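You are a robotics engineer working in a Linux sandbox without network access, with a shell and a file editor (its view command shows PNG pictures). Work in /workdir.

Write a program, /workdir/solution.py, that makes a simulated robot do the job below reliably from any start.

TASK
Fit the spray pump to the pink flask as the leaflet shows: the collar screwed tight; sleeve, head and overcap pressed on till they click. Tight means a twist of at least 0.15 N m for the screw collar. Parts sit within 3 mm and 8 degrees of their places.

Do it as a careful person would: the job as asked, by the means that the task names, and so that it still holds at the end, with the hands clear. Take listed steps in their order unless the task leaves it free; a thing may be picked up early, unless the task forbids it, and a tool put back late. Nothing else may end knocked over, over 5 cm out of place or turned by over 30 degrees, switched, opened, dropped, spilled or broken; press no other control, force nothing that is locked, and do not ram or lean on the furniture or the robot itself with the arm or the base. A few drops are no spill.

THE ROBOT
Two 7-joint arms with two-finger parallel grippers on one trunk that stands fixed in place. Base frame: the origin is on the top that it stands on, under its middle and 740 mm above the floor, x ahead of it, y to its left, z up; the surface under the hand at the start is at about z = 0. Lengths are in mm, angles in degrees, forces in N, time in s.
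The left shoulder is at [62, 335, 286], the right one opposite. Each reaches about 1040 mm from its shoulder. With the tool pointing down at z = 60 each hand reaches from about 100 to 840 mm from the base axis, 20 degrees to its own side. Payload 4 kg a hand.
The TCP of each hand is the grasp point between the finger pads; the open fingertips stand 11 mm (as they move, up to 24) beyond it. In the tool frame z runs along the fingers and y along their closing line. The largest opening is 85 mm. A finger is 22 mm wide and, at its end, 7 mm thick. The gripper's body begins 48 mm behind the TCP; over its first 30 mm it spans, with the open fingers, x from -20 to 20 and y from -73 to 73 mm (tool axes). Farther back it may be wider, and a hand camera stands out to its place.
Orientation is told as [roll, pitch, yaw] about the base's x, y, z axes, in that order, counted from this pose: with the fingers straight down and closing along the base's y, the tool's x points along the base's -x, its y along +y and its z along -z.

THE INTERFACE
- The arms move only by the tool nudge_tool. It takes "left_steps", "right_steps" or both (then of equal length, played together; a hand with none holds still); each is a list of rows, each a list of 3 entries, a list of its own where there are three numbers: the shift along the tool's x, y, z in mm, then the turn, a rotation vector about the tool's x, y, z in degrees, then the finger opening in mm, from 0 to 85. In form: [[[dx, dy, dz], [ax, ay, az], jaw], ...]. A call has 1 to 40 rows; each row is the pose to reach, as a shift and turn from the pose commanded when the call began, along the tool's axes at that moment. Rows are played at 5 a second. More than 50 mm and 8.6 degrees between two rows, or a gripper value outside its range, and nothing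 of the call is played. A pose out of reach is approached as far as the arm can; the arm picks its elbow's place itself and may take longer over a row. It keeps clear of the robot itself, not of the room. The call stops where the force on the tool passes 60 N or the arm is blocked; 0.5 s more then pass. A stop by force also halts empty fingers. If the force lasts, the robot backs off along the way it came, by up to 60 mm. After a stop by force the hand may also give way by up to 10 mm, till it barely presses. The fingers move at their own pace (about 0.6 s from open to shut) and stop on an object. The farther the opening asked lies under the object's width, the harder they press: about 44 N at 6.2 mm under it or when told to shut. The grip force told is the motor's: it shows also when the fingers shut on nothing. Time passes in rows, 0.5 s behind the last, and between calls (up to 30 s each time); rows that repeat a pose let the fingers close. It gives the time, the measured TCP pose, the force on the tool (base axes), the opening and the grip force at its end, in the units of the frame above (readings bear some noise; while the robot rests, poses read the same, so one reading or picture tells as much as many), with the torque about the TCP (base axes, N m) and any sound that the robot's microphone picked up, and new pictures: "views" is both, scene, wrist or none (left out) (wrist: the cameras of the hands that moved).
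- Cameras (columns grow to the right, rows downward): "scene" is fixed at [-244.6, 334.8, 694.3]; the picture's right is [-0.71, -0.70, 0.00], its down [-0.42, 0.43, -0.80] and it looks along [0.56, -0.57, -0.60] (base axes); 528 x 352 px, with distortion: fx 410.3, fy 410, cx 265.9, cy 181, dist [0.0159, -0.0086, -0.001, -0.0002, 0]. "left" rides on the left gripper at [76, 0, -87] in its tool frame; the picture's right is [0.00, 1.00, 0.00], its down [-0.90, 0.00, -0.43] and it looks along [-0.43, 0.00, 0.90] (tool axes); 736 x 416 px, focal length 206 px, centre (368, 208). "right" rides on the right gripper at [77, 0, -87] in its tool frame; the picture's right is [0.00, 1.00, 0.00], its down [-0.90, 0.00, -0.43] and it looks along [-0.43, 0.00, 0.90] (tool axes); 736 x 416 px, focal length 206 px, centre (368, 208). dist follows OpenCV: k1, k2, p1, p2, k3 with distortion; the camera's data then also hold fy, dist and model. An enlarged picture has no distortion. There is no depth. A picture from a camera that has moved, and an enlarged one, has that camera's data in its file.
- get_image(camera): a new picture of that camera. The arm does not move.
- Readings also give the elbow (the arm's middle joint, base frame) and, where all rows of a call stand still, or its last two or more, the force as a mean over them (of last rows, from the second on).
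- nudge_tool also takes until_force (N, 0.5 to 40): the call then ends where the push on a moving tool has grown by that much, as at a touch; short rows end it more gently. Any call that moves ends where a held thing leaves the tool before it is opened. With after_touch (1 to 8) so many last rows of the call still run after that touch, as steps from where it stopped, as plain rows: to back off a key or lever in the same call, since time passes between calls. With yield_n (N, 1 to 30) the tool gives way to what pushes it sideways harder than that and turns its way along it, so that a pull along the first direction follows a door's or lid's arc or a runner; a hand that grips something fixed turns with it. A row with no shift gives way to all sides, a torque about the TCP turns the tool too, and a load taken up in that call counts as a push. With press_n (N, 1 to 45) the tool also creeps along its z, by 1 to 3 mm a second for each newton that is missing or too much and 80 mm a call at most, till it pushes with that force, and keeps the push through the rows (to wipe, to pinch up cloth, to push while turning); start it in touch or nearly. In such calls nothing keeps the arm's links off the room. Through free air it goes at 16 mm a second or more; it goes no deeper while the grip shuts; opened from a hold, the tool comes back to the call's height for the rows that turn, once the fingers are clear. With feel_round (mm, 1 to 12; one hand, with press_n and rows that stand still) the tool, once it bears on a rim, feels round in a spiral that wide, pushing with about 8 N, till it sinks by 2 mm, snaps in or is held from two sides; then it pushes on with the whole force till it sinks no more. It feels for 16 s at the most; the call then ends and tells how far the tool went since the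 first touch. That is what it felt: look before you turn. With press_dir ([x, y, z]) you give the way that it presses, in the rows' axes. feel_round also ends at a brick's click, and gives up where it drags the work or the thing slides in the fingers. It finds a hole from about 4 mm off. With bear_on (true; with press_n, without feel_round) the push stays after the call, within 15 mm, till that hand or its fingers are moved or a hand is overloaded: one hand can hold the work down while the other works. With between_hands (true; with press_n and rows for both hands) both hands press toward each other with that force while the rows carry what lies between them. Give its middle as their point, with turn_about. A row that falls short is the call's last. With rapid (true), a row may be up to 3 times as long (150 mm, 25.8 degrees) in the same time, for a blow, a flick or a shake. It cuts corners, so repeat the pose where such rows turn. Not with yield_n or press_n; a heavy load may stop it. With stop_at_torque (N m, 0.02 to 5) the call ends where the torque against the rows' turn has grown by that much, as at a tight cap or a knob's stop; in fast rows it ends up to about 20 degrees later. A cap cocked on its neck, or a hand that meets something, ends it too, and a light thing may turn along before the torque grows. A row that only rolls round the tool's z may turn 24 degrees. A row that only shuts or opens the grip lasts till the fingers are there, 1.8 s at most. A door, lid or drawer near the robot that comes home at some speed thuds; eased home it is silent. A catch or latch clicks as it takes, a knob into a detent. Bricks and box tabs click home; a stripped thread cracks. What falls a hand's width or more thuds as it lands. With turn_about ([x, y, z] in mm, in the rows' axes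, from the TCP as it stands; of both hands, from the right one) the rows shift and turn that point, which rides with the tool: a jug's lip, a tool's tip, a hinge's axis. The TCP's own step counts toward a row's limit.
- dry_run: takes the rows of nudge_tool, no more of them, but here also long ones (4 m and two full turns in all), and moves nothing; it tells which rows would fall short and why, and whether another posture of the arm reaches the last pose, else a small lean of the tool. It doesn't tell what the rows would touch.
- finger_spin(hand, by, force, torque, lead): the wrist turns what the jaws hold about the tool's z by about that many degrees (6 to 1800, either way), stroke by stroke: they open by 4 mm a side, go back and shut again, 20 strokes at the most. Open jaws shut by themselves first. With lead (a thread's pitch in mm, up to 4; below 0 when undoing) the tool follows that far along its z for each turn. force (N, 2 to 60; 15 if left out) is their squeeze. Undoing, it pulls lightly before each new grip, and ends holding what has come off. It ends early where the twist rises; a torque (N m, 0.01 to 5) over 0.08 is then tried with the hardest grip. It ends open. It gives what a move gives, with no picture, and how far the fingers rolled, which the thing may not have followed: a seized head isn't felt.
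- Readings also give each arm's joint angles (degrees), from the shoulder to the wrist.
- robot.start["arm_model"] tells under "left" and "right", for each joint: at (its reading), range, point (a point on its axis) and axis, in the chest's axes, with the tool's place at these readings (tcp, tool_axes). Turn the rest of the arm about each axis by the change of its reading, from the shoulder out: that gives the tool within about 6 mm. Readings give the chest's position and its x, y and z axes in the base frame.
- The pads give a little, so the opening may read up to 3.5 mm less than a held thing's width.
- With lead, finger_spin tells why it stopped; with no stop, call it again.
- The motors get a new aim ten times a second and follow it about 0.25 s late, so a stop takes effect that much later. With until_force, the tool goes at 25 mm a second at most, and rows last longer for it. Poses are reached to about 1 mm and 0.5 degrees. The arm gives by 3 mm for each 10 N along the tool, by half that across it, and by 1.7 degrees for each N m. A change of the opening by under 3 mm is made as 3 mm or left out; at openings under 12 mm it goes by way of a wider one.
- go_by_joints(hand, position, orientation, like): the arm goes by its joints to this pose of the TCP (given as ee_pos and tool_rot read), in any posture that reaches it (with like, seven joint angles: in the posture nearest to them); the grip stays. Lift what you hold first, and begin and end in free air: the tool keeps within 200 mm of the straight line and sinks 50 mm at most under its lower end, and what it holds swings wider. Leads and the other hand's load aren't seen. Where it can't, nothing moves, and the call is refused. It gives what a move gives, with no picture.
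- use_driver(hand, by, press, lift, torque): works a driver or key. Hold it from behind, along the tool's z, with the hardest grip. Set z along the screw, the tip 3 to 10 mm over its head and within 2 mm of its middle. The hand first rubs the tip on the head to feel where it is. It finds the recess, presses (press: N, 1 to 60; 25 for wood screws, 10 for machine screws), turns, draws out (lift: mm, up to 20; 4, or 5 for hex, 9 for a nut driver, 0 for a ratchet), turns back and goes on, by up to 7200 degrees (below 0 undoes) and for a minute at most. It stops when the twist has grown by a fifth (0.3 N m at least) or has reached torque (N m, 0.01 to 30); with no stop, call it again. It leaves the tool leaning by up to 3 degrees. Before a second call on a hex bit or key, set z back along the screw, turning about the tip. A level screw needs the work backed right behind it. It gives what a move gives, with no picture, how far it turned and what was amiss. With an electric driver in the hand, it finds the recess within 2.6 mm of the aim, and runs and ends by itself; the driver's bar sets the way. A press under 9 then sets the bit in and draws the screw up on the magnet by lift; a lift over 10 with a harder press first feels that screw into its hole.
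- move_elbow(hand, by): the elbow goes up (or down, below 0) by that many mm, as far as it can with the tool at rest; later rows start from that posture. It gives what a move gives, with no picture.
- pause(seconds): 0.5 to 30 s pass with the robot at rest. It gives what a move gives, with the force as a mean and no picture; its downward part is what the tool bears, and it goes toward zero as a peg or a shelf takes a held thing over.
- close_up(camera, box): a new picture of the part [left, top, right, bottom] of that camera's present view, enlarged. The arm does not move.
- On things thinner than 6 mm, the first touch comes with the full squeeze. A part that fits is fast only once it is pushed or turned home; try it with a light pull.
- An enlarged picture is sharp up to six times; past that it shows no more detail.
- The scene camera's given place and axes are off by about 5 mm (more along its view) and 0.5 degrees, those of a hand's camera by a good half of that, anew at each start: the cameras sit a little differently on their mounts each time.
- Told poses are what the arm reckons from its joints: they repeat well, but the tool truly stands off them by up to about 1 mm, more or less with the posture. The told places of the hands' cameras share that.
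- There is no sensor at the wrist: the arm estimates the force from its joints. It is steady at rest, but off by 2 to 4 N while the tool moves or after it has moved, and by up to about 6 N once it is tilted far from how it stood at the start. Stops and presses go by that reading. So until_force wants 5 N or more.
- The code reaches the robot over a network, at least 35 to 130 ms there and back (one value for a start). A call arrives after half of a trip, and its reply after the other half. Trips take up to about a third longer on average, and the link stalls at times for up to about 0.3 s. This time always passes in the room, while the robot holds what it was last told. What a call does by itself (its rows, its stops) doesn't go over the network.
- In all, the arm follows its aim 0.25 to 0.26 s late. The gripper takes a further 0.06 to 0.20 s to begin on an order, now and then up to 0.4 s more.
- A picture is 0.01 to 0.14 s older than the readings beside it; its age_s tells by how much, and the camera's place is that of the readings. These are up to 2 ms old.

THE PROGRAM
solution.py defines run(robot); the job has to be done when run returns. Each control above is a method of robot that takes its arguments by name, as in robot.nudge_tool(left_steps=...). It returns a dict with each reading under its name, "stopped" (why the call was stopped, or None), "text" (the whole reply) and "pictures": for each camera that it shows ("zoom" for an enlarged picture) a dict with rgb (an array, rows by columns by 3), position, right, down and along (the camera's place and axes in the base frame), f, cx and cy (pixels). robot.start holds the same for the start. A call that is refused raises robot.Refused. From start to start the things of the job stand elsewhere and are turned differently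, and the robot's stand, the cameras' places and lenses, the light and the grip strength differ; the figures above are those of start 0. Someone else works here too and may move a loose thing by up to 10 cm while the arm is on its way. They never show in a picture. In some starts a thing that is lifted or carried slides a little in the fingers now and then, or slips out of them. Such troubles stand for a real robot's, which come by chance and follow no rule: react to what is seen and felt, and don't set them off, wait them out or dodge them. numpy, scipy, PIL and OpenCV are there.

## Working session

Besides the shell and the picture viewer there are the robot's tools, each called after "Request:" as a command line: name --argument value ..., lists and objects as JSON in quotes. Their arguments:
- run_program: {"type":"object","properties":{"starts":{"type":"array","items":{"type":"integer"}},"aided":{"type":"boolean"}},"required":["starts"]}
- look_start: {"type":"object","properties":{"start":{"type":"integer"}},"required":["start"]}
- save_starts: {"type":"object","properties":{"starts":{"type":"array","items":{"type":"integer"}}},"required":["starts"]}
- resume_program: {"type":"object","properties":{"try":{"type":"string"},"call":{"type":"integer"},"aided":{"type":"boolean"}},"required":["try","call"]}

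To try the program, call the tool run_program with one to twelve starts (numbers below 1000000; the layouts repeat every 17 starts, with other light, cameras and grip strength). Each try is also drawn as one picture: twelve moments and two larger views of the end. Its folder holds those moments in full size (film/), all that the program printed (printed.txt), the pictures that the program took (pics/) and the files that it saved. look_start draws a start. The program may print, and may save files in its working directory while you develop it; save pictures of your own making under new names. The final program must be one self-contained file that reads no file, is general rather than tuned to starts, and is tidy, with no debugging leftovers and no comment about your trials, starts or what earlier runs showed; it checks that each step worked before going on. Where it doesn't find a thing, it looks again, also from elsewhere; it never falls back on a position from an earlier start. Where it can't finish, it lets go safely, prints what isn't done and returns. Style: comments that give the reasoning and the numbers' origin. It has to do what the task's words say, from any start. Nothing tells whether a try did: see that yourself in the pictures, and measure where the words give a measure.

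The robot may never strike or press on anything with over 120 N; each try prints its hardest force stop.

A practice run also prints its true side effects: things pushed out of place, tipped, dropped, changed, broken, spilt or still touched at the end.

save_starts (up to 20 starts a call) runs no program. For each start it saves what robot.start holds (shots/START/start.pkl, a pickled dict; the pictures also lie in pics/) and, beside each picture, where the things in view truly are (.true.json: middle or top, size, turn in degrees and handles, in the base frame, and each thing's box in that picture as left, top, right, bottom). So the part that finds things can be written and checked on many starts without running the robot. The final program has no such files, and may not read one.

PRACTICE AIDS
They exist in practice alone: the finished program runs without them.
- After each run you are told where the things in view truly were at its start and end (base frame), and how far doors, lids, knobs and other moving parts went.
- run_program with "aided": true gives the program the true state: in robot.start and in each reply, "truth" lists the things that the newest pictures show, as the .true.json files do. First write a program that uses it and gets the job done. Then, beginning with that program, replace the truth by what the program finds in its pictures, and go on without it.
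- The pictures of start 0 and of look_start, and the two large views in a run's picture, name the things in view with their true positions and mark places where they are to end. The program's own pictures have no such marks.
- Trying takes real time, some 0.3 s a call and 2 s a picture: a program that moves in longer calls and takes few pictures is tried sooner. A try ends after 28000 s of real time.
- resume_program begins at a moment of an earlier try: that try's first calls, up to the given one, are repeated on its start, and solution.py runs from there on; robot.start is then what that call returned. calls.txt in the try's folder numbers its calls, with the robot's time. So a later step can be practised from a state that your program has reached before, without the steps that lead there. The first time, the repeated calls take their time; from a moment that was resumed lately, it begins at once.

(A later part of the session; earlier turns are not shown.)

```bash
cd /workdir; cat src/70_job.py
```

```text
# ---------------------------------------------------------------------------
# The job
# ---------------------------------------------------------------------------

# What each part has to be centred on.
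MATES = {SEAL: NECK, BODY: SEAL, SPRING: BODY, PISTON: BODY, COLLAR: PISTON,
         SLEEVE: COLLAR, HEAD: PISTON, OVERCAP: SLEEVE}
# The opening at which the fingertips bear on a part's top, and pass what stands out of it.
PRESSING = {SEAL: 12, BODY: 8, PISTON: 0, SLEEVE: 18.5, HEAD: 0, OVERCAP: 10}
CLICKING = (SLEEVE, HEAD, OVERCAP)
# These rub from the first millimetre on; so hard (N) they are pushed while still held.
RUBBING = {SEAL: 22, PISTON: 22, HEAD: 32}
# By how many degrees these may go in aslant, as their play allows. For a hand that
# has picked one up lying, and so has to stand level, that lifts the wrist over the holders.
SLANTS = {SPRING: 8, PISTON: 4, HEAD: 4}
# Well over the 0.15 N m that count as tight; the thread's pitch in mm.
TORQUE, PITCH = 0.25, 2.5


class Fitter(Handler):
    def __init__(self, robot):
        super().__init__(robot)
        # Whether the fingertips have felt the present part sit fast.
        self.felt = False

    def seated(self):
        return self.felt or any(arm.clicked for arm in self.arms)

    def begin_listening(self):
        self.felt = self.arms[0].clicked = self.arms[1].clicked = False

    def stack(self, last=None):
        """The pieces on the neck that may show from outside."""
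        keys = sorted((key for key in self.fitted() if key is not SPRING), key=lambda key: key is last)
        return [self.things[key][0] for key in keys]

    def upright(self, part, height):
        return Piece(part.shape, self.rim + height * UP)

    def goals(self, part):
        upright = self.upright(part, part.let_go)
        slanted = [(Piece(part.shape, upright.foot, heading(bearing, 90 - SLANTS[part])), spin)
                   for bearing in range(0, 360, 10) for spin in (0, 180) if part in SLANTS]
        return [(upright, spin) for spin in range(0, 360, 10)] + slanted

    def align(self, arm, part, axis):
        """Both cameras look at the held part over its mate. Gives the pose in which
        it is let go, with its axis along the given one."""
        piece, stack, observer = arm.held.moved(*arm.pose), self.stack(MATES[part]), self.other(arm)
        if part is SPRING:
            piece.shape = WIRE
        own, mate = piece.rings(8), stack[-1].rings(8)
        points = np.concatenate([own, mate])
        points = points[points[:, 2] > stack[-1].most[2] - 10]
        views = self.looks(observer, 2, points, 8, elevations=(30, 45, 60), without=self.fitted())
        self.rest(observer)
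        views.insert(0, self.view(arm, points, 8, self.fitted()))
        # The flask has a millimetre of play in its stand, which is in the offset.
        piece, (share, under), offset = fit_in_hand(views, piece, arm.pose.axes, stack)
        # The piston's stem is too thin, and leans too freely, to be missed by this.
        if under < CHANCE and MATES[part] is not PISTON:
            raise Trouble(f"what the {part.name} goes onto is not in its place")
        if share < (0.22 if part is SPRING else 0.3):
            raise Trouble(f"the {part.name} does not sit in the fingers as it should")
        arm.held = piece.seen_from(*arm.pose)
        axes = swing(piece.axis, axis) @ arm.pose.axes
        # If it goes in aslant, it is centred halfway along its first 7 mm.
        return Pose(self.rim + offset + (part.let_go + 3.5) * UP - axes @ arm.held.at(3.5), axes)

    def slipped(self, arm):
        """Whether the held part has shifted in the hand's own picture, where the pads
        let it go only up or down."""
        piece = arm.held.moved(*arm.pose)
        view = self.view(arm, piece.rings(8), 8)
        shifts = grid(0.3, 6, 0, step=0.15) @ view.axes.T
        total, far = scores([view], piece, shifts, piece.shape.detail), np.linalg.norm(shifts, axis=1) > 1
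        # The fingers' own edges can add up to 6 to a wrong place's score.
        return total[far].max() > total[~far].max() + 7

    def sink(self, arm, pose):
        """Comes straight down to a pose; False if something is in the way."""
        arm.settle(pose.raised_to(arm.pose.origin[2]))
        if not arm.feel(pose, 8):
            return False
        arm.settle(pose)
        return True

    def insert(self, arm, part, pose, axis):
        """Lowers the held part to the pose, or as far as the fingers allow; False if it doesn't go in."""
        hands, depth = Hands(arm.opening, self.opening), part.entry - part.let_go
        if part is BODY:
            # From a tube's length away the aim may be a millimetre off. That does for the
            # tube; the barrel has 0.3 mm of play, and is aimed anew once it is near.
            if not self.sink(arm, pose.shifted((depth + 8) * UP)):
                return False
            pose, rough = self.align(arm, part, axis), pose
            if max(pose.gap_to(rough)) > 5:
                return False
        centred = pose.shifted(self.upright(part, part.let_go).foot - arm.held.moved(*pose).foot)
        # The flat seal stays upright as soon as it is in at all; the others need some depth for that.
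        for short in np.arange(0, depth - (0.4 if part is SEAL else 2.4), 0.25):
            if hands.room(centred.shifted(short * UP), self.solids()) > 0.5:
                break
        else:
            raise Trouble(f"the {part.name} sits too deep in the fingers")
        end = pose.shifted(short * UP)
        if not self.sink(arm, pose.shifted((depth + 1.5) * UP)):
            return False
        self.check_hold(arm, part)
        if self.slipped(arm):
            return False
        self.begin_listening()
        if part in RUBBING:
            # From here on it sticks: to lift it for another try would lift the flask.
            arm.push(end, lambda force: force > RUBBING[part] or self.seated())
            return True
        arm.feel(end, 12)
        self.check_hold(arm, part)
        # Once it is well in, it finds the rest of the way better out of the fingers.
        return arm.pose.origin[2] - pose.origin[2] < max(min(depth - 2, short + 2.5), depth - min(depth / 2, 6))

    def put_on(self, arm, part):
        # It hovers high enough not to touch if it has slid down in the fingers.
        rise = max(piece.most[2] for piece in self.stack()) + 15 - RIM - part.let_go
        axis = None
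        for _ in range(7):
            if axis is None:
                axis = self.carry(arm, self.goals(part), rise).axes @ arm.held.axis
            self.check_hold(arm, part)
            before = arm.held
            pose = self.align(arm, part, axis)
            hover = pose.shifted(rise * UP)
            distance, turned = arm.pose.gap_to(hover)
            if np.linalg.norm(arm.held.foot - before.foot) > 3:
                # It has slid. The hand only rises till a second look has borne that out.
                arm.follow(line(arm.pose, arm.pose.raised_to(hover.origin[2]).shifted(4 * UP), 4))
            elif distance > 25 or turned > 12:
                # It has shifted so far in the fingers that another posture may suit better.
                axis = None
            elif distance < 4 and turned < 3 and self.insert(arm, part, pose, axis):
                self.things[part] = [arm.held.moved(*arm.pose)]
                self.let_go(arm)
                return
            else:
                arm.follow(line(arm.pose, hover, 4))
        raise Trouble(f"the {part.name} does not go on")

    def free_arm(self):
        """The arm that is out already, or else the nearer one."""
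        return next((arm for arm in self.arms if arm.pose.gap_to(arm.home)[0] > 10), None) or self.nearer(self.rim)

    def inspect(self, part):
        """The part as it stands on the neck, or None if it doesn't."""
        points = self.upright(part, part.seat + 3).rings(8)
        views = self.looks(self.free_arm(), 2, points[points[:, 2] > RIM - 15], 12, elevations=(40, 55, 30),
                           without=[part] + self.fitted())
        views = [view.behind(self.stack()) for view in views]
        # How much of it shows depends on its height, so the fit starts from several.
        pieces = [settled(views, self.upright(part, height), (2, 2))
                  for height in np.arange(part.seat, part.entry, 3)]
        if max(support(views, piece)[0] for piece in pieces) < 0.5:
            perched = self.upright(part, part.entry - 2)
            pieces += [settled(views, nudged(perched, np.append(0 * UP, tip * heading(bearing)[:2])), (6, 6))
                       for tip in (11, 22) for bearing in range(0, 360, 45)]
        piece = max(pieces, key=lambda piece: support(views, piece)[1])
        # A part that sticks askew is pressed straight; a loose one is taken off again.
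        if (support(views, piece)[0] < 0.35 or colour_share(part, views, piece) < 0.25
                or piece.tilt > (30 if part in RUBBING else 10)):
            return None
        self.things[part] = [piece]
        return piece

    def reach_down(self, part, piece, opening, height, aside=0, twist=0):
        """Brings a hand straight down till its fingertips are at a height of a piece on
        the neck, with room for its wrist to twist by so much. Gives the arm."""
        held, options = Piece(part.shape, [0, aside, fingertip(opening) + height], -UP), []
        goals = [(Piece(part.shape, piece.centre - part.shape.middle * UP), spin) for spin in range(0, 360, 20)]
        rise = part.shape.high - height + 30
        for arm in self.arms:
            for cost, pose in self.placings(arm, held, opening, goals, [part] + self.fitted(), rise):
                halfway = arm.posture(Pose(pose.origin, turn(UP, twist / 2) @ pose.axes))
                options.append((cost + abs(halfway[2]) / 40 + (arm is not self.free_arm()), arm, pose))
        for _, arm, pose in sorted(options, key=lambda option: option[0])[:12]:
            self.rest(self.other(arm))
            if self.travel(arm, pose.shifted(rise * UP), then=[pose]):
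                break
        else:
            raise Trouble(f"no hand gets over the {part.name}")
        # Open fingers leave the camera a view of it.
        arm.set_jaw(max(opening, 2 * part.shape.radius + 10))
        pose = pose.shifted((self.sharpen(arm, part, piece).centre - piece.centre) * [1, 1, 0])
        arm.set_jaw(opening)
        self.opening = opening
        above = pose.shifted((max(part.shape.high - height, 0) + 3) * UP)
        arm.follow(line(arm.pose, above, 10))
        arm.settle(above)
        if not arm.feel(pose, 8):
            raise Trouble(f"the fingers met something over the {part.name}")
        arm.settle(pose)
        return arm

    def press(self, part, piece):
        """Pushes a part home with the fingertips, and no harder than that takes."""
        # The piston's thin stem goes under one finger, not into the crack between both.
        over = piece.most[2] - piece.centre[2] + part.shape.middle + 3
        arm = self.reach_down(part, piece, PRESSING[part], over, aside=3.5 * (part is PISTON))
        home = RIM + part.seat + part.shape.high + fingertip(PRESSING[part])

        def enough(force):
            return force > 10 and (self.seated() if part in CLICKING else arm.pose.origin[2] < home + 0.5)

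        # The head first works the pump through its stroke of 4 mm.
        force = arm.push(arm.pose.shifted((home - 5 - arm.pose.origin[2]) * UP), enough)
        # What has borne the most that a push fit may take needs no click to tell.
        self.felt |= force > (FIRM - 3 if part in CLICKING else 10)
        arm.back_off(STAND_BACK)

    def screw(self, piece):
        """Screws the collar down; True once it is tight."""
        width = 2 * COLLAR.shape.radius
        arm = self.reach_down(COLLAR, piece, width + 10, 6)
        self.grip(arm, COLLAR, width)
        # One turn more than its height asks for lets it find the thread's start.
        degrees = 360 * (max(piece.foot[2] - RIM - COLLAR.seat, 0) / PITCH + 1)
        reply = arm.read(self.robot.finger_spin(hand=arm.side, by=degrees, force=20, torque=TORQUE, lead=PITCH))
        arm.jaw = arm.opening
        self.let_go(arm)
        return "torque asked for" in reply["text"]

    def label_side(self):
        """The bearing of the flask's label: the broad side that shows less pink."""
        pink = {}
        for sign in (1, -1):
            points = self.on_table(grid(12, 0, 12, step=4) + [0, 19 * sign, 67])
            side = self.places[FLASK][2] + 90 * sign
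            view = self.look(self.free_arm(), points, 20, elevations=(45, 30), side=side)
            pink[side] = sampled(view, coloured(view, "pink"), points)[0].mean() if view else 0.5
        return min(pink, key=pink.get)

    def nozzle(self, piece, front):
        """The nozzle's bearing, from a look that has it near the head's middle."""
        sides = [front + by for by in (0, 120, -120, 180, 60, -60)]
        while sides:
            side = sides.pop(0)
            view = self.look(self.free_arm(), piece.rings(8), 8, 160, (30, 45), without=[HEAD], side=side)
            dark, bearing = nozzle_in(view, piece) if view else (0, 0)
            if dark > 0.25:
                if abs(wrap(bearing - azimuth(view.eye - piece.foot))) < 45 or abs(wrap(bearing - side)) < 20:
                    return bearing
                sides.insert(0, bearing)
        raise Trouble("the head's nozzle does not show")

    def aim(self, piece):
        """Turns the head on its stem till the nozzle faces the label's side, as on the
        leaflet. Gives the head as it then stands."""
        front, width = self.label_side(), 2 * HEAD.shape.radius
        for _ in range(4):
            twist = wrap(front - self.nozzle(piece, front))
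            if abs(twist) < 2.5:
                return piece
            arm = self.reach_down(HEAD, piece, width + 10, 4, twist=twist)
            self.grip(arm, HEAD, width)
            arm.follow([Pose(arm.pose.origin, turn(UP, by) @ arm.pose.axes)
                        for by in np.linspace(0, twist, int(abs(twist) / 6) + 2)])
            self.let_go(arm)
            piece = self.inspect(HEAD)
            if piece is None:
                return None
        raise Trouble("the head does not turn")

    def spring_is_in(self):
        """Seen from straight above, the pump body's black floor fills its bore,
        unless the spring's ring takes up half of that."""
        body = self.things[BODY][0]
        view, = self.looks(self.free_arm(), 1, body.at(body.shape.high) + grid(4, 4, 0, step=4), 10,
                           distance=170, elevations=(90,), without=self.fitted())
        top = search([view], body, grid(3, 3, 0, step=0.15))[0].at(body.shape.high)
        bore = grid(2.8, 2.8, 0, step=0.2)
        inside, flange = (sampled(view, view.rgb.mean(2), top + points)[0]
                          for points in (bore[np.linalg.norm(bore, axis=1) < 2.8], grid(6, 6, 0, step=6)))
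        return (inside < 0.3 * np.median(flange)).mean() < 0.78

    def is_home(self, part, piece):
        """Inside the 3 mm and 8 degrees allowed. The cameras may be a millimetre or two degrees
        off, which needs no margin where the part has been heard or felt to go home."""
        return (piece is not None and (part not in CLICKING or self.seated()) and piece.tilt < 6 + 2 * self.seated()
                and abs(piece.centre[2] - self.upright(part, part.seat).centre[2]) < 1.8 + self.seated())

    def fasten(self, part):
        """Brings a part home that has been put on. True if it is, None if it isn't on at all."""
        if part is SPRING:
            return self.spring_is_in() or None
        piece = self.inspect(part)
        if piece is None:
            return None
        if part is COLLAR:
            return self.screw(piece) and self.is_home(part, self.inspect(part))
        # The seal is pressed in any case, since half a millimetre doesn't show on it.
        if part is SEAL or not self.is_home(part, piece):
            self.press(part, piece)
            piece = self.inspect(part)
        if part is HEAD and self.is_home(part, piece):
            piece = self.aim(piece)
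        return self.is_home(part, piece)

    def recover(self, trouble):
        print(f"Trying again, as {trouble}.")
        self.withdraw()

    def prepare(self):
        for _ in range(3):
            try:
                return self.explore()
            except (Trouble, self.robot.Refused) as trouble:
                self.recover(trouble)
        raise Missing("the work place can't be made out")

    def lost_over_neck(self):
        """Whether a part may have fallen onto the neck. A hand goes on by up to 60 mm before it stops."""
        return any(arm.held and not arm.gripping() and np.linalg.norm((arm.pose.origin - self.rim)[:2]) < 100
                   for arm in self.arms)

    def install(self, part):
        on, self.failed = False, []
        for _ in range(8):
            try:
                if not on:
                    self.put_on(self.fetch(part, self.goals(part)), part)
                    on = True
                home = self.fasten(part)
                if home:
                    self.things[part] = [self.upright(part, part.seat)]
                    self.loose.remove(part)
                    return
                if home is None:
                    on, self.spots[part] = False, [self.upright(part, part.entry).centre]
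            except (Trouble, self.robot.Refused) as trouble:
                if self.part is part and self.lost_over_neck():
                    on = True
                    self.begin_listening()
                self.recover(trouble)
        raise Trouble(f"the {part.name} does not go home")


def run(robot):
    fitter = Fitter(robot)
    try:
        fitter.prepare()
        for part in PARTS:
            fitter.install(part)
    except (Trouble, Missing, robot.Refused) as trouble:
        print(f"Stopped, as {trouble}. Not fitted: {', '.join(part.name for part in fitter.loose)}.")
    fitter.withdraw()
```

```bash
cd /workdir; cat src/60_handling.py src/45_holds.py
```

```text
# ---------------------------------------------------------------------------
# Picking up and setting down
# ---------------------------------------------------------------------------

# How far the hand stands back from a grasp for its last look.
STAND_BACK = 45.0

Grasp = namedtuple("Grasp", "arm piece hold spin opening")


class Hands:
    """An open or shut gripper's surface, as its fingers and the bulk behind them."""

    def __init__(self, *openings):
        points = np.concatenate([hand_points(opening) for opening in openings])
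        front = points[:, 2] > fingertip(max(openings)) - 42
        self.fingers, self.bulk = points[front], hand_points(max(openings))
        self.bulk = self.bulk[self.bulk[:, 2] <= fingertip(max(openings)) - 42]

    def room(self, pose, solids):
        """The gap to the solids. The bulk is known less well than the fingers, by 4 mm."""
        return min(clearance(pose.place(self.fingers), solids), clearance(pose.place(self.bulk), solids) - 4)


class Handler(Scout):
    """Takes loose parts, however they lie, and brings them to a goal.

    Goals are pairs of a piece and the hand's spin about it.
    """

    def __init__(self, robot):
        super().__init__(robot)
        # The part that was reached for last, and how wide the fingers open to let go.
        self.part, self.opening = None, 0.0
        # The poses in which taking a part has failed.
        self.failed = []

    def fitted(self):
        """The neck and the parts that are on it, as keys of things."""
        return [NECK] + [part for part in PARTS if part not in self.loose]

    def placings(self, arm, held, opening, goals, without, rise=45):
        """The poses that bring a held piece to a goal and so far over it, with
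        their costs, the easiest first."""
        options = []
        for goal, spin in goals:
            pose = pose_for(held, goal, spin)
            if pose.tilt < 100:
                # From underneath, the camera would not see where the part goes.
                under = max(-pose.axes[2, 0] - 0.3, 0)
                slant = abs((goal.tilt + 45) % 90 - 45)
                options.append((max(arm.strain(pose), arm.strain(pose.shifted(rise * UP)))
                                + pose.tilt / 60 + 2 * under + slant / 8, pose))
        hands, solids = Hands(opening), [TABLE] + self.solids(without)
        for cost, pose in sorted(options, key=lambda option: option[0]):
            if cost < np.inf and hands.room(pose, solids) > 0.3:
                gap = clearance(arm.outline(pose, hands.bulk), solids)
                if gap > 8:
                    yield cost, pose

    def table_goals(self, arm, part, piece, tilt):
        """Goals at a tilt on the two free spots of the table that are handiest for an arm."""
        spots, solids = self.on_table(grid(360, 150, 0, step=30)), self.solids([part])
        room = np.min([solid.distance(spots + 15 * UP) for solid in solids], axis=0)
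        # From 380 to 600 mm off the shoulder, the hand can both stand upright and lean.
        awkward = np.maximum(np.abs(np.linalg.norm((spots - arm.shoulder)[:, :2], axis=1) - 490) - 110, 0)
        merit = 3 * np.minimum(room, 110) - 4 * awkward - np.linalg.norm(spots - piece.centre, axis=1) / 5
        shape, goals = piece.shape, []
        for _ in range(2):
            spot = spots[np.argmax(merit)]
            merit[np.linalg.norm(spots - spot, axis=1) < 120] = -np.inf
            if tilt == 90:
                goals += [(Piece(shape, spot + shape.radius * UP - shape.middle * heading(bearing),
                                 heading(bearing)), spin) for bearing in range(0, 360, 20) for spin in (0, 180)]
            else:
                standing = Piece(shape, spot).flipped() if tilt else Piece(shape, spot)
                goals += [(standing, spin) for spin in range(0, 360, 20)]
        return goals

    def grasps(self, part, piece, goals, tilt, free):
        """Grasps that are clear of everything both here and at an arm's goals, the best first."""
        pieces = [piece, piece.flipped()] if part is SPRING else [piece]
        without = [part] + self.fitted()
        near = [solid for solid in self.solids([part]) if solid.distance(piece.centre) < 400]
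        families = [holds(part, lean, tilt, free) for lean in range(-165, 181, 15)]
        if tilt == 90 and part.shape.squat:
            families += [end_holds(part, sign) for sign in (1, -1)]
        queue, count = [], itertools.count()
        for ways, arm in itertools.product(filter(None, families), self.arms):
            placing = next(self.placings(arm, ways[0].held, ways[0].span + 10, goals[arm], without), None)
            for end, spin in itertools.product(pieces, range(0, 360, 6)) if placing else ():
                pose = pose_for(ways[0].held, end, spin)
                if pose.tilt < 70:
                    back = pose.shifted(-STAND_BACK * pose.axes[:, 2])
                    # Far over on the other side, the other arm is in the way.
                    across = max(-arm.outward * pose.wrist[1] - 120, 0) / 50
                    failures = sum(max(pose.gap_to(other)) < 20 for other in self.failed)
                    cost = placing[0] + across + 3 * failures + pose.tilt / 25 + max(
                        arm.strain(pose), arm.strain(back), arm.strain(back.shifted(80 * UP)))
                    if cost < np.inf:
                        queue.append((cost + ways[0].cost, next(count), Grasp(arm, end, None, spin, None), ways))
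        heapq.heapify(queue)
        hands = {(width, gap): Hands(width, span + gap) for gap in (10, 5)
                 for width, span in {hold[2:] for ways in families for hold in ways}}

        # Each stance waits in the queue with the least that it may cost, and
        # returns to it with its true cost once its best hold is known.
        offered = {arm: [] for arm in self.arms}
        while queue:
            least, _, grasp, ways = heapq.heappop(queue)
            # Whoever asks for more could not get to those before, nor will to their like.
            stance, before = pose_for(ways[0].held, grasp.piece, grasp.spin), offered[grasp.arm]
            if len(before) == 15 or any(stance.gap_to(other)[1] < 14 for other in before):
                continue
            if grasp.hold:
                before.append(stance)
                yield grasp
                continue
            best = np.inf, None
            for hold in ways:
                if hold.cost >= best[0]:
                    break
                pose = pose_for(hold.held, grasp.piece, grasp.spin)
                hand = hands[hold.width, 10]
                low = (hand.fingers @ pose.axes[2]).min() + pose.origin[2]
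                if low < 0.2 or (hand.bulk @ pose.axes[2]).min() + pose.origin[2] < 4:
                    continue
                for gap in (10, 5):
                    room = hands[hold.width, gap].room(pose, near)
                    cost = hold.cost + max(5 - room, 0) + (10 - gap) / 5 + max(1.5 - low, 0) / 3
                    if (room > 0.7 and cost < best[0]
                            and clearance(hold.held.rings(16), hand_boxes(hold.width + 1)) > 0):
                        best = cost, grasp._replace(hold=hold, opening=hold.span + gap)
                    if room > 5 or room < -3:
                        break
                if room < -30:
                    break
            if best[1]:
                heapq.heappush(queue, (least - ways[0].cost + best[0], next(count), best[1], ways))

    def pick(self, part, piece, goals, tilt, free):
        """Takes the part in a grasp that suits the goals. Gives the arm, or None if there is no such grasp."""
        for grasp in self.grasps(part, piece, goals, tilt, free):
            arm, pose = grasp.arm, pose_for(grasp.hold.held, grasp.piece, grasp.spin)
            back = pose.shifted(-STAND_BACK * pose.axes[:, 2])
            self.rest(self.other(arm))
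            arm.set_jaw(grasp.opening)
            self.part, self.opening = part, grasp.opening
            if self.travel(arm, back, then=[pose, pose.shifted(90 * UP)]):
                try:
                    self.take(part, grasp)
                except Trouble:
                    self.failed.append(pose)
                    raise
                return arm
        return None

    def sharpen(self, arm, part, piece):
        """A piece's place by a look from the posture of the grasp. That shares the
        grasp's errors, and shows whether the part is still there."""
        rings = piece.rings()
        view = self.view(arm, rings[rings[:, 2] > piece.most[2] - 45], 10, [part])
        views = [for_fitting(part, view, piece.centre)]
        piece, _ = search(views, piece, grid(6, 6, 0, step=0.3))
        yaw = 2 * abs(np.sin(np.radians(piece.tilt))) + 0.02
        piece = nudged(piece, refine(lambda x: [(views[0], nudged(piece, x))], [1, 1, 0.02, yaw, 0.02]))
        if support(views, piece)[0] < 0.33:
            raise Trouble(f"the {part.name} has been moved")
        return piece

    def grip(self, arm, part, width):
        # 4 mm under its width make about 19 N.
        arm.set_jaw(max(width - 4, 0))
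        if not width - 2.5 < arm.opening < width + 2:
            raise Trouble(f"the fingers did not close on the {part.name}")

    def check_hold(self, arm, part):
        if not arm.gripping():
            raise Trouble(f"the {part.name} has slipped out of the fingers")

    def take(self, part, grasp):
        arm, hold = grasp.arm, grasp.hold
        piece = self.sharpen(arm, part, grasp.piece)
        pose = pose_for(hold.held, piece, grasp.spin)
        near = pose.shifted(-min(piece.most[2] - piece.least[2] + 8, 30) * pose.axes[:, 2])
        arm.follow(line(arm.pose, near, 10))
        arm.settle(near)
        if not arm.feel(pose, 7):
            # Touching the table a little early does no harm.
            if arm.pose.gap_to(pose)[0] > 2.5:
                raise Trouble(f"the fingers met something beside the {part.name}")
        else:
            arm.settle(pose)
        self.grip(arm, part, hold.width)
        arm.held = piece.seen_from(*arm.pose)
        del self.things[part]
        # Straight up, and slowly till it is out of any socket.
        clear = max([box.most[2] for box in self.solids() if box.distance(piece.centre) < 1], default=0)
        first = arm.pose.shifted((max(clear - piece.least[2], 0) + 12) * UP)
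        arm.follow(line(arm.pose, first, 6) + line(first, first.shifted(25 * UP), 15))

    def carry(self, arm, goals, rise):
        """Takes what the arm holds to so far over the first goal that it can get to.
        Gives the pose at that goal."""
        for _ in range(2):
            options = self.placings(arm, arm.held, self.opening, goals, self.fitted(), rise)
            for _, pose in itertools.islice(options, 24):
                if self.travel(arm, pose.shifted(rise * UP), then=[pose]):
                    return pose
            self.rest(arm)
        raise Trouble("there is no way to carry the part")

    def let_go(self, arm):
        arm.held = None
        arm.set_jaw(max(self.opening, arm.opening + 5))
        arm.back_off(STAND_BACK)

    def lower(self, arm, part):
        """Feels its way straight down till the held part rests on something, and leaves it there."""
        arm.feel(arm.pose.shifted(-(arm.held.moved(*arm.pose).rings(24)[:, 2].min() + 2) * UP), 5)
        piece = arm.held.moved(*arm.pose)
        self.things[part], self.spots[part] = [piece], [piece.centre]
        self.let_go(arm)

    def set_down(self, arm, part, goals):
        pose = self.carry(arm, goals, 45)
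        arm.follow(line(arm.pose, pose.shifted(12 * UP), 8))
        arm.settle(pose.shifted(12 * UP))
        self.lower(arm, part)

    def shift(self, part, piece):
        """Stands a part up or lays it down in a free place. If there is no room even
        for that, it is taken there upside down. False if it can't be taken at all."""
        for tilt in (0, 90, 180) if part.shape.squat else (90,):
            goals = {arm: self.table_goals(arm, part, piece, tilt) for arm in self.arms}
            arm = self.pick(part, piece, goals, tilt, 1)
            if arm:
                self.set_down(arm, part, goals[arm])
                return True
        return False

    def fetch(self, part, goals):
        """Gets a part into a hand so that it can go to the goals; gives that arm. If it
        lies amiss for that, it is shifted first, or else a loose part that is in the way."""
        for _ in range(6):
            piece = self.locate(part)
            arm = self.pick(part, piece, dict.fromkeys(self.arms, goals), 0, part.free)
            if arm:
                return arm
            gaps = {other: clearance(piece.rings(), self.things.get(other, [])) for other in self.loose}
            # A finger is 15 mm thick a little behind its tip, and opens by 5.
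            near = [other for other in sorted(gaps, key=gaps.get) if other is not part and gaps[other] < 25]
            if not (self.shift(part, piece) or any(self.shift(other, self.locate(other)) for other in near)):
                break
        raise Trouble(f"there is no way to take the {part.name}")

    def give_up(self, arm):
        """Empties a hand. A part that it still holds goes to a free place on the table."""
        part = self.part
        if arm.held and arm.gripping():
            piece = arm.held.moved(*arm.pose)
            arm.play(line(arm.pose, arm.pose.shifted(max(RIM + 45 - piece.least[2], 0) * UP), 8))
            for tilt in (0, 90, 180) if part.shape.squat else (90, 0):
                with suppress(Trouble):
                    return self.set_down(arm, part, self.table_goals(arm, part, piece, tilt))
            self.lower(arm, part)
        elif arm.held or arm.pose.gap_to(arm.home)[0] > 10:
            if arm.held:
                self.spots[part] = [arm.pose.origin * [1, 1, 0] + 10 * UP]
            self.let_go(arm)

    def withdraw(self):
        """After a trouble, and at the end: takes both hands away, empty."""
        for arm in sorted(self.arms, key=lambda arm: arm.held is not None):
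            with suppress(Trouble, self.robot.Refused):
                self.give_up(arm)
            with suppress(Trouble, self.robot.Refused):
                self.rest(arm)


# ---------------------------------------------------------------------------
# Ways to hold a part
# ---------------------------------------------------------------------------

# held is the piece in the tool frame; the pads touch it at width, and must open past span.
Hold = namedtuple("Hold", "cost held width span")


def holds(part, lean, tilt, free):
    """The ways to hold a part whose axis leans so many degrees from the fingers'
    line toward the camera, the surest first.

    Once the part is held at a tilt (0 is upright, 90 lying, 180 upside down), it must
    stand out under the pads by free mm.
    """
    shape, (c, s, _) = part.shape, heading(lean)
    axis, across = np.array([s, 0, -c]), np.array([c, 0, s])
    down = {0: -axis, 90: across * np.sign(s + 1e-9), 180: axis}[tilt]
    step = float(np.clip(Piece(shape, UP).size / 25, 0.75, 2))
    found = []
    for rank, (low, high) in enumerate(part.bands):
        width = 2 * shape.radius_at((low + high) / 2)
        tip = fingertip(width)
        # The pad is this core with a rim of 4 mm.
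        core, middle = Box((-7, -50, tip - 34), (7, 50, tip - 4)), np.array([0, 0, tip - 7])
        slides = grid(14, 0, 14 + (high - low) / 2, step=step)
        feet = middle + slides[:, :1] * across + (slides[:, 2:] - (low + high) / 2) * axis
        # Slide them all a little, so that one row of them leaves just enough free.
        spare = feet @ down + (Piece(shape, 0 * UP, axis).rings() @ down).max() \
            - (core.corners() @ down).max() - 4 - free
        slack = spare[spare > 0].min(initial=step)
        feet, spare = feet - slack * down, spare - slack
        touching = feet[:, None] + np.linspace(low, high, 21)[:, None] * axis
        inside = 4 - core.distance(touching)
        lengths = (inside > 1).mean(1) * (high - low)
        for i in np.flatnonzero((lengths >= min(high - low, 4)) & (spare > -0.01)):
            cost = (0.8 * (lean != 0) + 2 * rank + 3 * max(1 - lengths[i] / min(high - low, 11), 0)
                    + 0.5 * max(4.5 - inside[i].max(), 0)
                    + 0.06 * np.linalg.norm(touching[i, inside[i] > 1].mean(0) - middle))
            found.append(Hold(cost, Piece(shape, feet[i], axis), width, 2 * shape.radius))
    return sorted(found, key=lambda hold: hold.cost)


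def end_holds(part, sign):
    """A squat part that lies close along a block can still be taken by its ends."""
    shape, axis = part.shape, heading(90 * sign)
    # With the fingertips so high over the table, and the part so far off the pads' middle.
    return [Hold(2 + 0.1 * (lift + abs(x)), Piece(shape, [x, 0, fingertip(shape.high) - shape.radius + lift]
                                                  - shape.high / 2 * axis, axis), shape.high, shape.high)
            for lift, x in ((2, 0), (2, -3), (2, 3), (5, 0), (5, -3), (5, 3))]


def pose_for(held, piece, spin):
    """The tool's pose that brings what it holds onto a piece, spun so far about its
    axis. At no spin the fingers close level, and point down if they hold it by its ends."""
    def frame(axis, closing):
        normal = unit(np.cross(axis, closing))
        return np.column_stack([axis, normal, np.cross(axis, normal)])

    level = np.cross(UP, piece.axis) if abs(piece.axis[2]) < 0.999 else heading(0)
    across = heading(90) if abs(held.axis[1]) < 0.7 else np.cross(-UP, held.axis)
    axes = frame(piece.axis, turn(piece.axis, spin) @ level) @ frame(held.axis, across).T
    return Pose(piece.foot - axes @ held.foot, axes)
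```

```bash
cd /workdir; cat src/40_arm.py src/50_bench.py
```

```text
# ---------------------------------------------------------------------------
# The arms
# ---------------------------------------------------------------------------

# The tool's axes with the fingers straight down, at zero roll, pitch and yaw.
DOWN = np.diag([-1.0, 1.0, -1.0])
# From the arm model: shoulder to elbow, elbow to wrist, wrist to TCP.
UPPER_ARM, FOREARM, HAND = 421.0, 314.0, 310.0
# The arm gives by 3 mm for each 10 N along the tool.
STIFFNESS = 10 / 3
# A push fit takes 45 N at most, and the robot stops at 60.
FIRM = 50.0


class Pose(namedtuple("Pose", "origin axes")):
    """Where a tool is; the columns of axes are its x, y and z."""

    def shifted(self, by):
        return Pose(self.origin + by, self.axes)

    def raised_to(self, z):
        return self.shifted(UP * max(z - self.origin[2], 0))

    def place(self, points):
        return self.origin + points @ self.axes.T

    def step_to(self, other):
        """The shift and the rotation vector to another pose, in this one's axes."""
        spin = Rotation.from_matrix(self.axes.T @ other.axes).as_rotvec(degrees=True)
        return self.axes.T @ (other.origin - self.origin), spin

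    def gap_to(self, other):
        return [float(np.linalg.norm(v)) for v in self.step_to(other)]

    @property
    def wrist(self):
        return self.origin - HAND * self.axes[:, 2]

    @property
    def tilt(self):
        return angle(self.axes[:, 2], -UP)


def fingertip(opening):
    """How far the fingertips stand beyond the TCP (measured on the table top)."""
    return float(np.interp(opening, [0, 12, 25, 40, 60, 85], [24, 24.5, 24.1, 22.8, 19.1, 11]))


def hand_boxes(opening):
    """The gripper in the tool frame, from its data and from pictures of it."""
    tip, y = fingertip(opening), opening / 2
    # The palm, the body, the block on its back, the camera, the module over that, and the wrist.
    boxes = [Box((-13, -43, -101), (13, 43, -50)), Box((-38, -38, -250), (38, 38, -101)),
             Box((-55, -17, -122), (-30, 17, -83)), Box((38, -14, -128), (101, 14, -83)),
             Box((36, -47, -168), (81, 47, -140)), Box((-48, -48, -HAND - 45), (48, 48, -250))]
    # Each finger's inner and outer links, its backing and its pad.
    for side in (1, -1):
        boxes += [Box((-20, side * min(y + 2, 8), -85), (20, side * (y + 15), tip - 58)),
                  Box((-15, side * (y + 2), tip - 58), (15, side * (y + 24), tip - 36)),
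                  Box((-14, side * (y + 24), tip - 58), (14, side * (y + 31), tip - 42)),
                  Box((-13, side * 30, -85), (13, side * (63 + y / 4), tip - 58)),
                  Box((-7.5, side * (y + 7), tip - 36), (7.5, side * (y + 15), tip - 4)),
                  Box((-11, side * y, tip - 38), (11, side * (y + 7), tip))]
    return boxes


def hand_points(opening):
    """Points on the gripper's surface, closer together toward the fingertips,
    whose corners are rounded by 4 mm."""
    tip = fingertip(opening)
    points = np.concatenate([box.surface(2.3 + (tip - box.centre[2]) / 9) for box in hand_boxes(opening)])
    corner = np.column_stack([np.abs(points[:, 0]) - 7, points[:, 2] - tip + 4])
    at = (corner > 0).all(1)
    rounded = 4 * unit(corner[at])
    points[at, 0] = np.sign(points[at, 0]) * (7 + rounded[:, 0])
    points[at, 2] = tip - 4 + rounded[:, 1]
    return points


def limb(a, b, radius):
    length = np.linalg.norm(b - a)
    return Box((-radius, -radius, 0), (radius, radius, length), a, frame_about(unit(b - a)))


def clearance(points, solids):
    """The least distance from the points to any of the solids, up to 60 mm."""
    least, low, high = 60.0, points.min(0), points.max(0)
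    for solid in solids:
        near = points[((points > solid.least - least) & (points < solid.most + least)).all(1)] \
            if ((low < solid.most + least) & (high > solid.least - least)).all() else ()
        if len(near):
            least = min(least, solid.distance(near).min())
    return least


def line(a, b, step):
    """Poses along the straight way from one pose to another."""
    shift, spin = a.step_to(b)
    count = max(1, int(np.ceil(max(np.linalg.norm(shift) / step, np.linalg.norm(spin) / 6))))
    return [Pose(a.place(k * shift), a.axes @ Rotation.from_rotvec(k * spin, degrees=True).as_matrix())
            for k in np.arange(1, count + 1) / count]


class Arm:
    def __init__(self, robot, side):
        self.robot, self.side = robot, side
        self.outward = 1 if side == "left" else -1
        self.shoulder = np.array([60.0, 330.0 * self.outward, 286.0])
        self.clicked = False
        self.read(robot.start)
        self.jaw = min(self.opening, 85.0)
        # What it holds, as a piece in the tool frame.
        self.held = None
        camera = View.of(robot.start["pictures"][side])
        self.mount = camera.but(eye=self.pose.axes.T @ (camera.eye - self.pose.origin),
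                                axes=self.pose.axes.T @ camera.axes)
        self.camera_error, self.table = np.zeros(6), table_tint(camera.rgb)
        # High on its own side, out of the other arm's way, the wrist in mid-range.
        self.home = Pose(self.shoulder * [1, 1, 0] + [400, 20 * self.outward, 400], turn(UP, 180) @ DOWN)

    def read(self, reply):
        def value(name):
            return np.array(reply[f"{self.side}_{name}"], float)

        spin = Rotation.from_euler("xyz", value("tool_rot"), degrees=True).as_matrix()
        self.pose = Pose(value("ee_pos"), spin @ DOWN)
        self.opening, self.force = float(value("gripper_width")), value("force")
        self.elbow, self.joints = value("elbow"), value("joint angles")
        self.clicked |= any(sound in str(reply.get("heard")) for sound in ("snap", "click"))
        return reply

    def solids(self):
        return ([box.moved(*self.pose) for box in hand_boxes(self.opening)]
                + [limb(self.shoulder, self.elbow, 55), limb(self.elbow, self.pose.wrist, 50)])

    def posture(self, pose):
        """The elbow's place, the wrist's bend and its roll at a pose if the elbow
        stays up, or None if that is beyond the joints' ranges."""
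        span = pose.wrist - self.shoulder
        length = np.linalg.norm(span)
        if not 255 < length < UPPER_ARM + FOREARM - 8 or np.hypot(*span[:2]) < 150:
            return None
        span /= length
        along = (UPPER_ARM ** 2 - FOREARM ** 2 + length ** 2) / (2 * length)
        elbow = self.shoulder + along * span + np.sqrt(UPPER_ARM ** 2 - along ** 2) * unit(UP - span * span[2])
        x, y, z = unit(pose.wrist - elbow) @ pose.axes
        bend, roll = np.degrees([np.arccos(z), np.arctan2(-y, x)])
        # A straight wrist has to whirl round for the smallest turn of the tool.
        return (elbow, bend, roll) if 18 < bend < 113 else None

    def strain(self, pose):
        """0 for an easy pose, more toward the joints' limits, infinite beyond."""
        posture = self.posture(pose)
        if posture is None or abs(posture[2]) > 160:
            return np.inf
        elbow, bend, roll = posture
        span = pose.wrist - self.shoulder
        # Once the upper arm stands upright, the elbow may swing out to either side.
        ahead = (elbow - self.shoulder) @ unit(span * [1, 1, 0])
        return (abs(roll) / 300 + max(abs(roll) - 120, 0) / 15 + max(28 - bend, bend - 101, 0) / 10
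                + max(np.linalg.norm(span) - 690, 0) / 25 + max(60 - ahead, 0) / 40)

    def outline(self, pose, hand):
        """Points on the hand and the forearm at a pose; hand has the former in the tool frame."""
        forearm = limb(self.posture(pose)[0], pose.wrist, 45)
        return np.concatenate([pose.place(hand), forearm.surface(60)])

    def arc(self, a, b):
        """Poses from a to b that swing round the shoulder, as the first joint does,
        and roll the wrist the way that keeps off its stop. None if out of range."""
        ends = [self.posture(pose) for pose in (a, b)]
        if None in ends:
            return None
        spans = [(pose.wrist - self.shoulder) * [1, 1, 0] for pose in (a, b)]
        bearing, radii = azimuth(spans[0]), np.linalg.norm(spans, axis=1)
        sweep = wrap(azimuth(spans[1]) - bearing)
        first, last = turn(UP, -bearing) @ a.axes, turn(UP, -bearing - sweep) @ b.axes
        lean = Rotation.from_matrix(swing(first[:, 2], last[:, 2]))
        least_roll = azimuth(((lean.as_matrix() @ first).T @ last)[:, 0])

        def pose_at(k, roll):
            axes = (turn(UP, bearing + k * sweep) @ Rotation.from_rotvec(k * lean.as_rotvec()).as_matrix()
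                    @ first @ turn(UP, k * roll))
            origin = (self.shoulder + heading(bearing + k * sweep) * np.interp(k, [0, 1], radii)
                      + HAND * axes[:, 2])
            return Pose(np.append(origin[:2], a.origin[2] + k * (b.origin[2] - a.origin[2])), axes)

        for roll in (least_roll, least_roll - 360 * np.sign(least_roll)):
            poses = [pose_at(k, roll) for k in np.linspace(0, 1, 13)]
            postures = [self.posture(pose) for pose in poses]
            if None not in postures and np.abs(np.diff([p[2] for p in postures])).max() < 90:
                # Rows may be 50 mm and 8.6 degrees apart.
                steps = np.max([p.gap_to(q) for p, q in zip(poses, poses[1:])], axis=0) / [45, 8]
                count = max(int(np.ceil(12 * steps.max())), 1)
                return [pose_at(k / count, roll) for k in range(1, count + 1)]
        return None

    def over(self, pose, height):
        """A pose raised to a height, and drawn toward the shoulder if it would be out of reach."""
        pose = pose.raised_to(height)
        span = pose.wrist - self.shoulder
        reach = np.sqrt(max((UPPER_ARM + FOREARM - 20) ** 2 - span[2] ** 2, 0))
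        return pose.shifted(-unit(span * [1, 1, 0]) * max(np.hypot(*span[:2]) - reach, 0))

    def route(self, goal, solids):
        """The lowest way up, over and down to a pose that keeps clear of the solids."""
        hand = hand_points(self.jaw)[::5]
        # The arm cuts corners by some millimetres, and a load may slide down by 12.
        tip, berth = (self.held.rings(), 27) if self.held else (hand[hand[:, 2] > fingertip(self.jaw) - 5], 15)
        hand = np.concatenate([hand, tip])
        lower, upper = sorted((self.pose.origin[2], goal.origin[2]))
        for height in [*np.arange(lower, upper - 20, 70), *(upper + np.array([0, 40, 90, 160, 250]))]:
            a, b = self.over(self.pose, height), self.over(goal, height)
            across = self.arc(a, b)
            if across is None:
                continue
            # Something as small as the pump's head could be passed through between two rows.
            swept = [pose.place(tip) for ends in zip([a] + across, across) for pose in line(*ends, 12)]
            if clearance(np.concatenate(swept), solids) < berth:
                continue
            up, down = line(self.pose, a, 35), line(b, goal, 35)
            checks = [(pose, 15) for pose in across] + [(pose, 0) for pose in up[1:] + down]
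            if all(self.posture(pose) and clearance(self.outline(pose, hand), solids) > margin
                   for pose, margin in checks):
                return up + across + down
        return None

    def rows(self, base, poses):
        return [[v.tolist() for v in base.step_to(pose)] + [float(self.jaw)] for pose in poses]

    def can_follow(self, poses, then=()):
        """Asks the robot itself, which knows where its elbow will go."""
        poses = poses[::-(len(poses) // 36 + 1)][::-1] + list(then)
        reply = self.robot.dry_run(**{f"{self.side}_steps": self.rows(self.pose, poses)})
        return "fall short" not in reply["text"]

    def play(self, poses, rest=2, **options):
        """Runs through the poses, and rests some rows for the arm to catch up."""
        poses, base = poses + poses[-1:] * rest, self.pose
        for first in range(0, len(poses), 40):
            batch = poses[first:first + 40]
            reply = self.read(self.robot.nudge_tool(
                **{f"{self.side}_steps": self.rows(base, batch)}, **options))
            if reply["stopped"]:
                break
            base = batch[-1]
        return reply

    def follow(self, poses):
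        reply = self.play(poses)
        distance, turned = self.pose.gap_to(poses[-1])
        if reply["stopped"] or distance > 12 or turned > 4:
            why = (reply["stopped"] or "out of reach").split(";")[0].split(": ")[-1]
            raise Trouble(f"the {self.side} hand did not get where it should ({why})")

    def settle(self, goal):
        """Takes out what a move has left over, which may be a millimetre."""
        for _ in range(3):
            distance, turned = self.pose.gap_to(goal)
            if distance < 0.35 and turned < 0.25:
                break
            self.follow(line(self.pose, goal, 15))

    def feel(self, goal, force):
        """Goes straight to a pose at 7 mm/s; False if it meets so much force on the way.

        At that pace the stop's lag of 0.25 s adds 6 N. Each leg starts from the
        measured pose, so that the hand does not wander off the line.
        """
        poses, free = line(self.pose, goal, 1.4), self.force
        for first in range(0, len(poses), 8):
            reply = self.play(poses[first:first + 8], rest=1, until_force=force)
            if reply["stopped"] or np.linalg.norm(self.force - free) > force:
                return False
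        return True

    def push(self, goal, enough):
        """Presses down toward a pose, 8 N more at a time, till it is there or till
        enough(force) says so. Then it eases off, so that the arm won't spring.
        Gives the force that it got to."""
        free, borne = self.force, 0.0
        for _ in range(40):
            way = goal.origin - self.pose.origin
            if way[2] > -0.4 or borne > FIRM or enough(borne):
                break
            # The joints move in jumps of about a millimetre, so it steers by halves.
            step = [*way[:2] / 2, -min(8 / STIFFNESS, 0.6 - way[2], (FIRM + 1.5 - borne) / STIFFNESS)]
            if self.play([Pose(self.pose.origin + step, goal.axes)], rest=1)["stopped"]:
                break
            borne = (self.force - free)[2]
        if borne > 4:
            self.play([self.pose.shifted(borne / STIFFNESS * UP)], rest=1)
        return borne

    def gripping(self):
        """Whether something keeps the fingers from the opening that they were told."""
        return self.opening > self.jaw + 1.2

    def set_jaw(self, opening):
        if min(opening, 85.0) != self.jaw:
            self.jaw = min(opening, 85.0)
            self.play([self.pose])

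    def back_off(self, distance):
        """Draws the hand back along its fingers, slowly at first."""
        near, far = (self.pose.shifted(-d * self.pose.axes[:, 2]) for d in (distance / 3, distance))
        self.play(line(self.pose, near, 6) + line(near, far, 15))

    def camera(self, pose=None):
        pose = pose or self.pose
        return self.mount.but(eye=pose.place(self.mount.eye), axes=pose.axes @ self.mount.axes)

    def picture(self, points=None, margin=0):
        """A picture, enlarged so that it holds the points with a margin (mm) round them."""
        camera = self.camera()
        whole = np.array(camera.rgb.shape[1::-1])
        low, high = np.zeros(2), whole
        if points is not None:
            pixels = camera.project((points[:, None] + margin * np.vstack([np.eye(3), -np.eye(3)])).reshape(-1, 3))
            low, high = pixels.min(0), pixels.max(0)
        # Past six times an enlargement shows no more.
        size = np.ceil(whole * np.clip(((high - low) / whole).max(), 1 / 6, 1))
        corner = np.clip(np.rint((low + high - size) / 2), 0, whole - size)
        box = [int(v) for v in (*corner, *(corner + size))]
        view = View.of(self.robot.close_up(camera=self.side, box=box)["pictures"]["zoom"])
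        tint = table_tint(view.rgb)
        self.table = view.table = self.table if tint is None else tint
        return view.corrected(self.camera_error)


# ---------------------------------------------------------------------------
# Moving about and looking
# ---------------------------------------------------------------------------

def in_the_way(solids, eye, target, radius):
    """Those solids that may hide some of what lies within radius of the target."""
    sight = np.linspace(target, eye, 25)
    slack = np.linalg.norm(eye - target) / 40
    return [solid for solid in solids if solid.distance(sight).min() < radius + slack]


class Bench:
    """Both arms, and what is known to stand on the table."""

    def __init__(self, robot):
        self.robot = robot
        self.arms = Arm(robot, "left"), Arm(robot, "right")
        self.things = {}

    def other(self, arm):
        return self.arms[arm is self.arms[0]]

    def solids(self, without=()):
        return TRUNK + [solid for key, solids in self.things.items() if key not in without for solid in solids]

    def around(self, arm, without=()):
        """All that an arm has to keep off."""
        other = self.other(arm)
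        held = [other.held.moved(*other.pose)] if other.held else []
        return [TABLE] + self.solids(without) + other.solids() + held

    def unfold(self):
        """Brings both arms home with their elbows up, whatever posture they had."""
        for arm in self.arms:
            self.lift(arm)
        waiting = sorted(self.arms, key=lambda arm: -arm.outward * arm.pose.origin[1])
        for arm in waiting * 2:
            if arm.pose.gap_to(arm.home)[0] > 10:
                self.rehome(arm)

    def lift(self, arm):
        # go_by_joints may sink by 50 mm, and the leaflet is 265 high.
        arm.play(line(arm.pose, arm.over(arm.pose, 400), 40))

    def rehome(self, arm):
        """If the other arm is in the way of this, the arm stays where it is."""
        rpy = Rotation.from_matrix(arm.home.axes @ DOWN).as_euler("xyz", degrees=True)
        with suppress(self.robot.Refused):
            arm.read(self.robot.go_by_joints(
                hand=arm.side, position=arm.home.origin.tolist(), orientation=rpy.tolist(),
                like=[0, 15, 0, 80, 0, 90, 0]))

    def travel(self, arm, goal, without=(), then=()):
        """Takes the arm to a pose in free air; False if there is no way, or if it
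        could not go on to the poses that are to come then."""
        poses = arm.route(goal, self.around(arm, without))
        if poses is None or not arm.can_follow(poses, then):
            return False
        arm.follow(poses)
        return True

    def rest(self, arm):
        if arm.pose.gap_to(arm.home)[0] > 10:
            if not self.travel(arm, arm.home):
                self.lift(arm)
            # The third joint shows how far the elbow has wandered to the side.
            if arm.pose.gap_to(arm.home)[0] > 10 or abs(arm.joints[2]) > 30:
                self.rehome(arm)

    def view(self, arm, points, margin, without=()):
        """A picture from where the arm is, with what may hide parts of it."""
        view, target = arm.picture(points, margin), points.mean(0)
        solids = self.solids(without) + self.other(arm).solids() + arm.solids()
        return view.behind(in_the_way(solids, view.eye, target, np.ptp(points, axis=0).max() + margin))

    def vantages(self, arm, points, distance, elevations, unlike, without, side):
        """Poses from which the arm's camera sees the points, with their costs.

        Later elevations in the list cost more, so does a bearing off the side asked
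        for, and so does a line of sight within 60 degrees of one from an eye in unlike,
        since it tells little new.
        """
        target, solids, found = points.mean(0), self.solids(without) + self.other(arm).solids(), []
        now = arm.posture(arm.pose)
        for rank, elevation in enumerate(elevations):
            for bearing in (side or 0) + np.arange(0, 360, 30 if elevation < 90 else 360):
                eye = target + distance * heading(bearing, elevation)
                apart = np.array([angle(eye - target, other - target) for other in unlike])
                if (apart < 20).any():
                    continue
                camera = arm.mount.but(eye=eye, solids=in_the_way(solids, eye, target, 40))
                cost = 0.6 * rank + 8 * camera.hidden(points).mean() + np.maximum(60 - apart, 0).sum() / 12
                cost += 0 if side is None else abs(wrap(bearing - side)) / 10
                for lean, yaw in itertools.product((0, 25), range(0, 360, 30)):
                    axes = swing(-UP, heading(bearing + 180, lean - 90)) @ turn(UP, yaw) @ DOWN
                    pose = Pose(eye - axes @ arm.mount.eye, axes)
                    u, v = arm.camera(pose).project(target)
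                    # The fingers fill the picture from row 195 down.
                    if 90 < u < 646 and 65 < v < 150 and arm.strain(pose) < np.inf:
                        way = (np.linalg.norm(pose.origin - arm.pose.origin) / 400
                               + (abs(arm.posture(pose)[2] - now[2]) / 120 if now else 0))
                        found.append((cost + lean / 50 + arm.strain(pose) + way, pose))
        return found

    def look(self, arm, points, margin, distance=200, elevations=(55, 70, 40), unlike=(), without=(), side=None):
        """A picture of the points from the best place that the arm can reach, or None."""
        # The fingers may open or shut there, for what comes next.
        hand = np.concatenate([hand_points(opening)[::5] for opening in (0, 45, 85)])
        for reach in (distance, 1.5 * distance):
            options, tries = self.vantages(arm, points, reach, elevations, unlike, without, side), 0
            for _, pose in sorted(options, key=lambda option: option[0]):
                if clearance(arm.outline(pose, hand), self.around(arm)) > 18:
                    if self.travel(arm, pose):
                        return self.view(arm, points, margin, without)
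                    tries += 1
                    if tries == 8:
                        break
        return None

    def looks(self, arm, count, points, margin, views=(), **options):
        """The views so far, and up to so many more from other sides."""
        views = list(views)
        for _ in range(count):
            view = self.look(arm, points, margin, unlike=[view.eye for view in views], **options)
            views += [view] if view else []
        if not views:
            raise Trouble("there is no place to look from")
        return views

    def nearer(self, point):
        """The arm that has the easier reach to a point, with the other one at rest."""
        arm = min(self.arms, key=lambda arm: np.linalg.norm((point - arm.shoulder)[:2]))
        self.rest(self.other(arm))
        return arm
```

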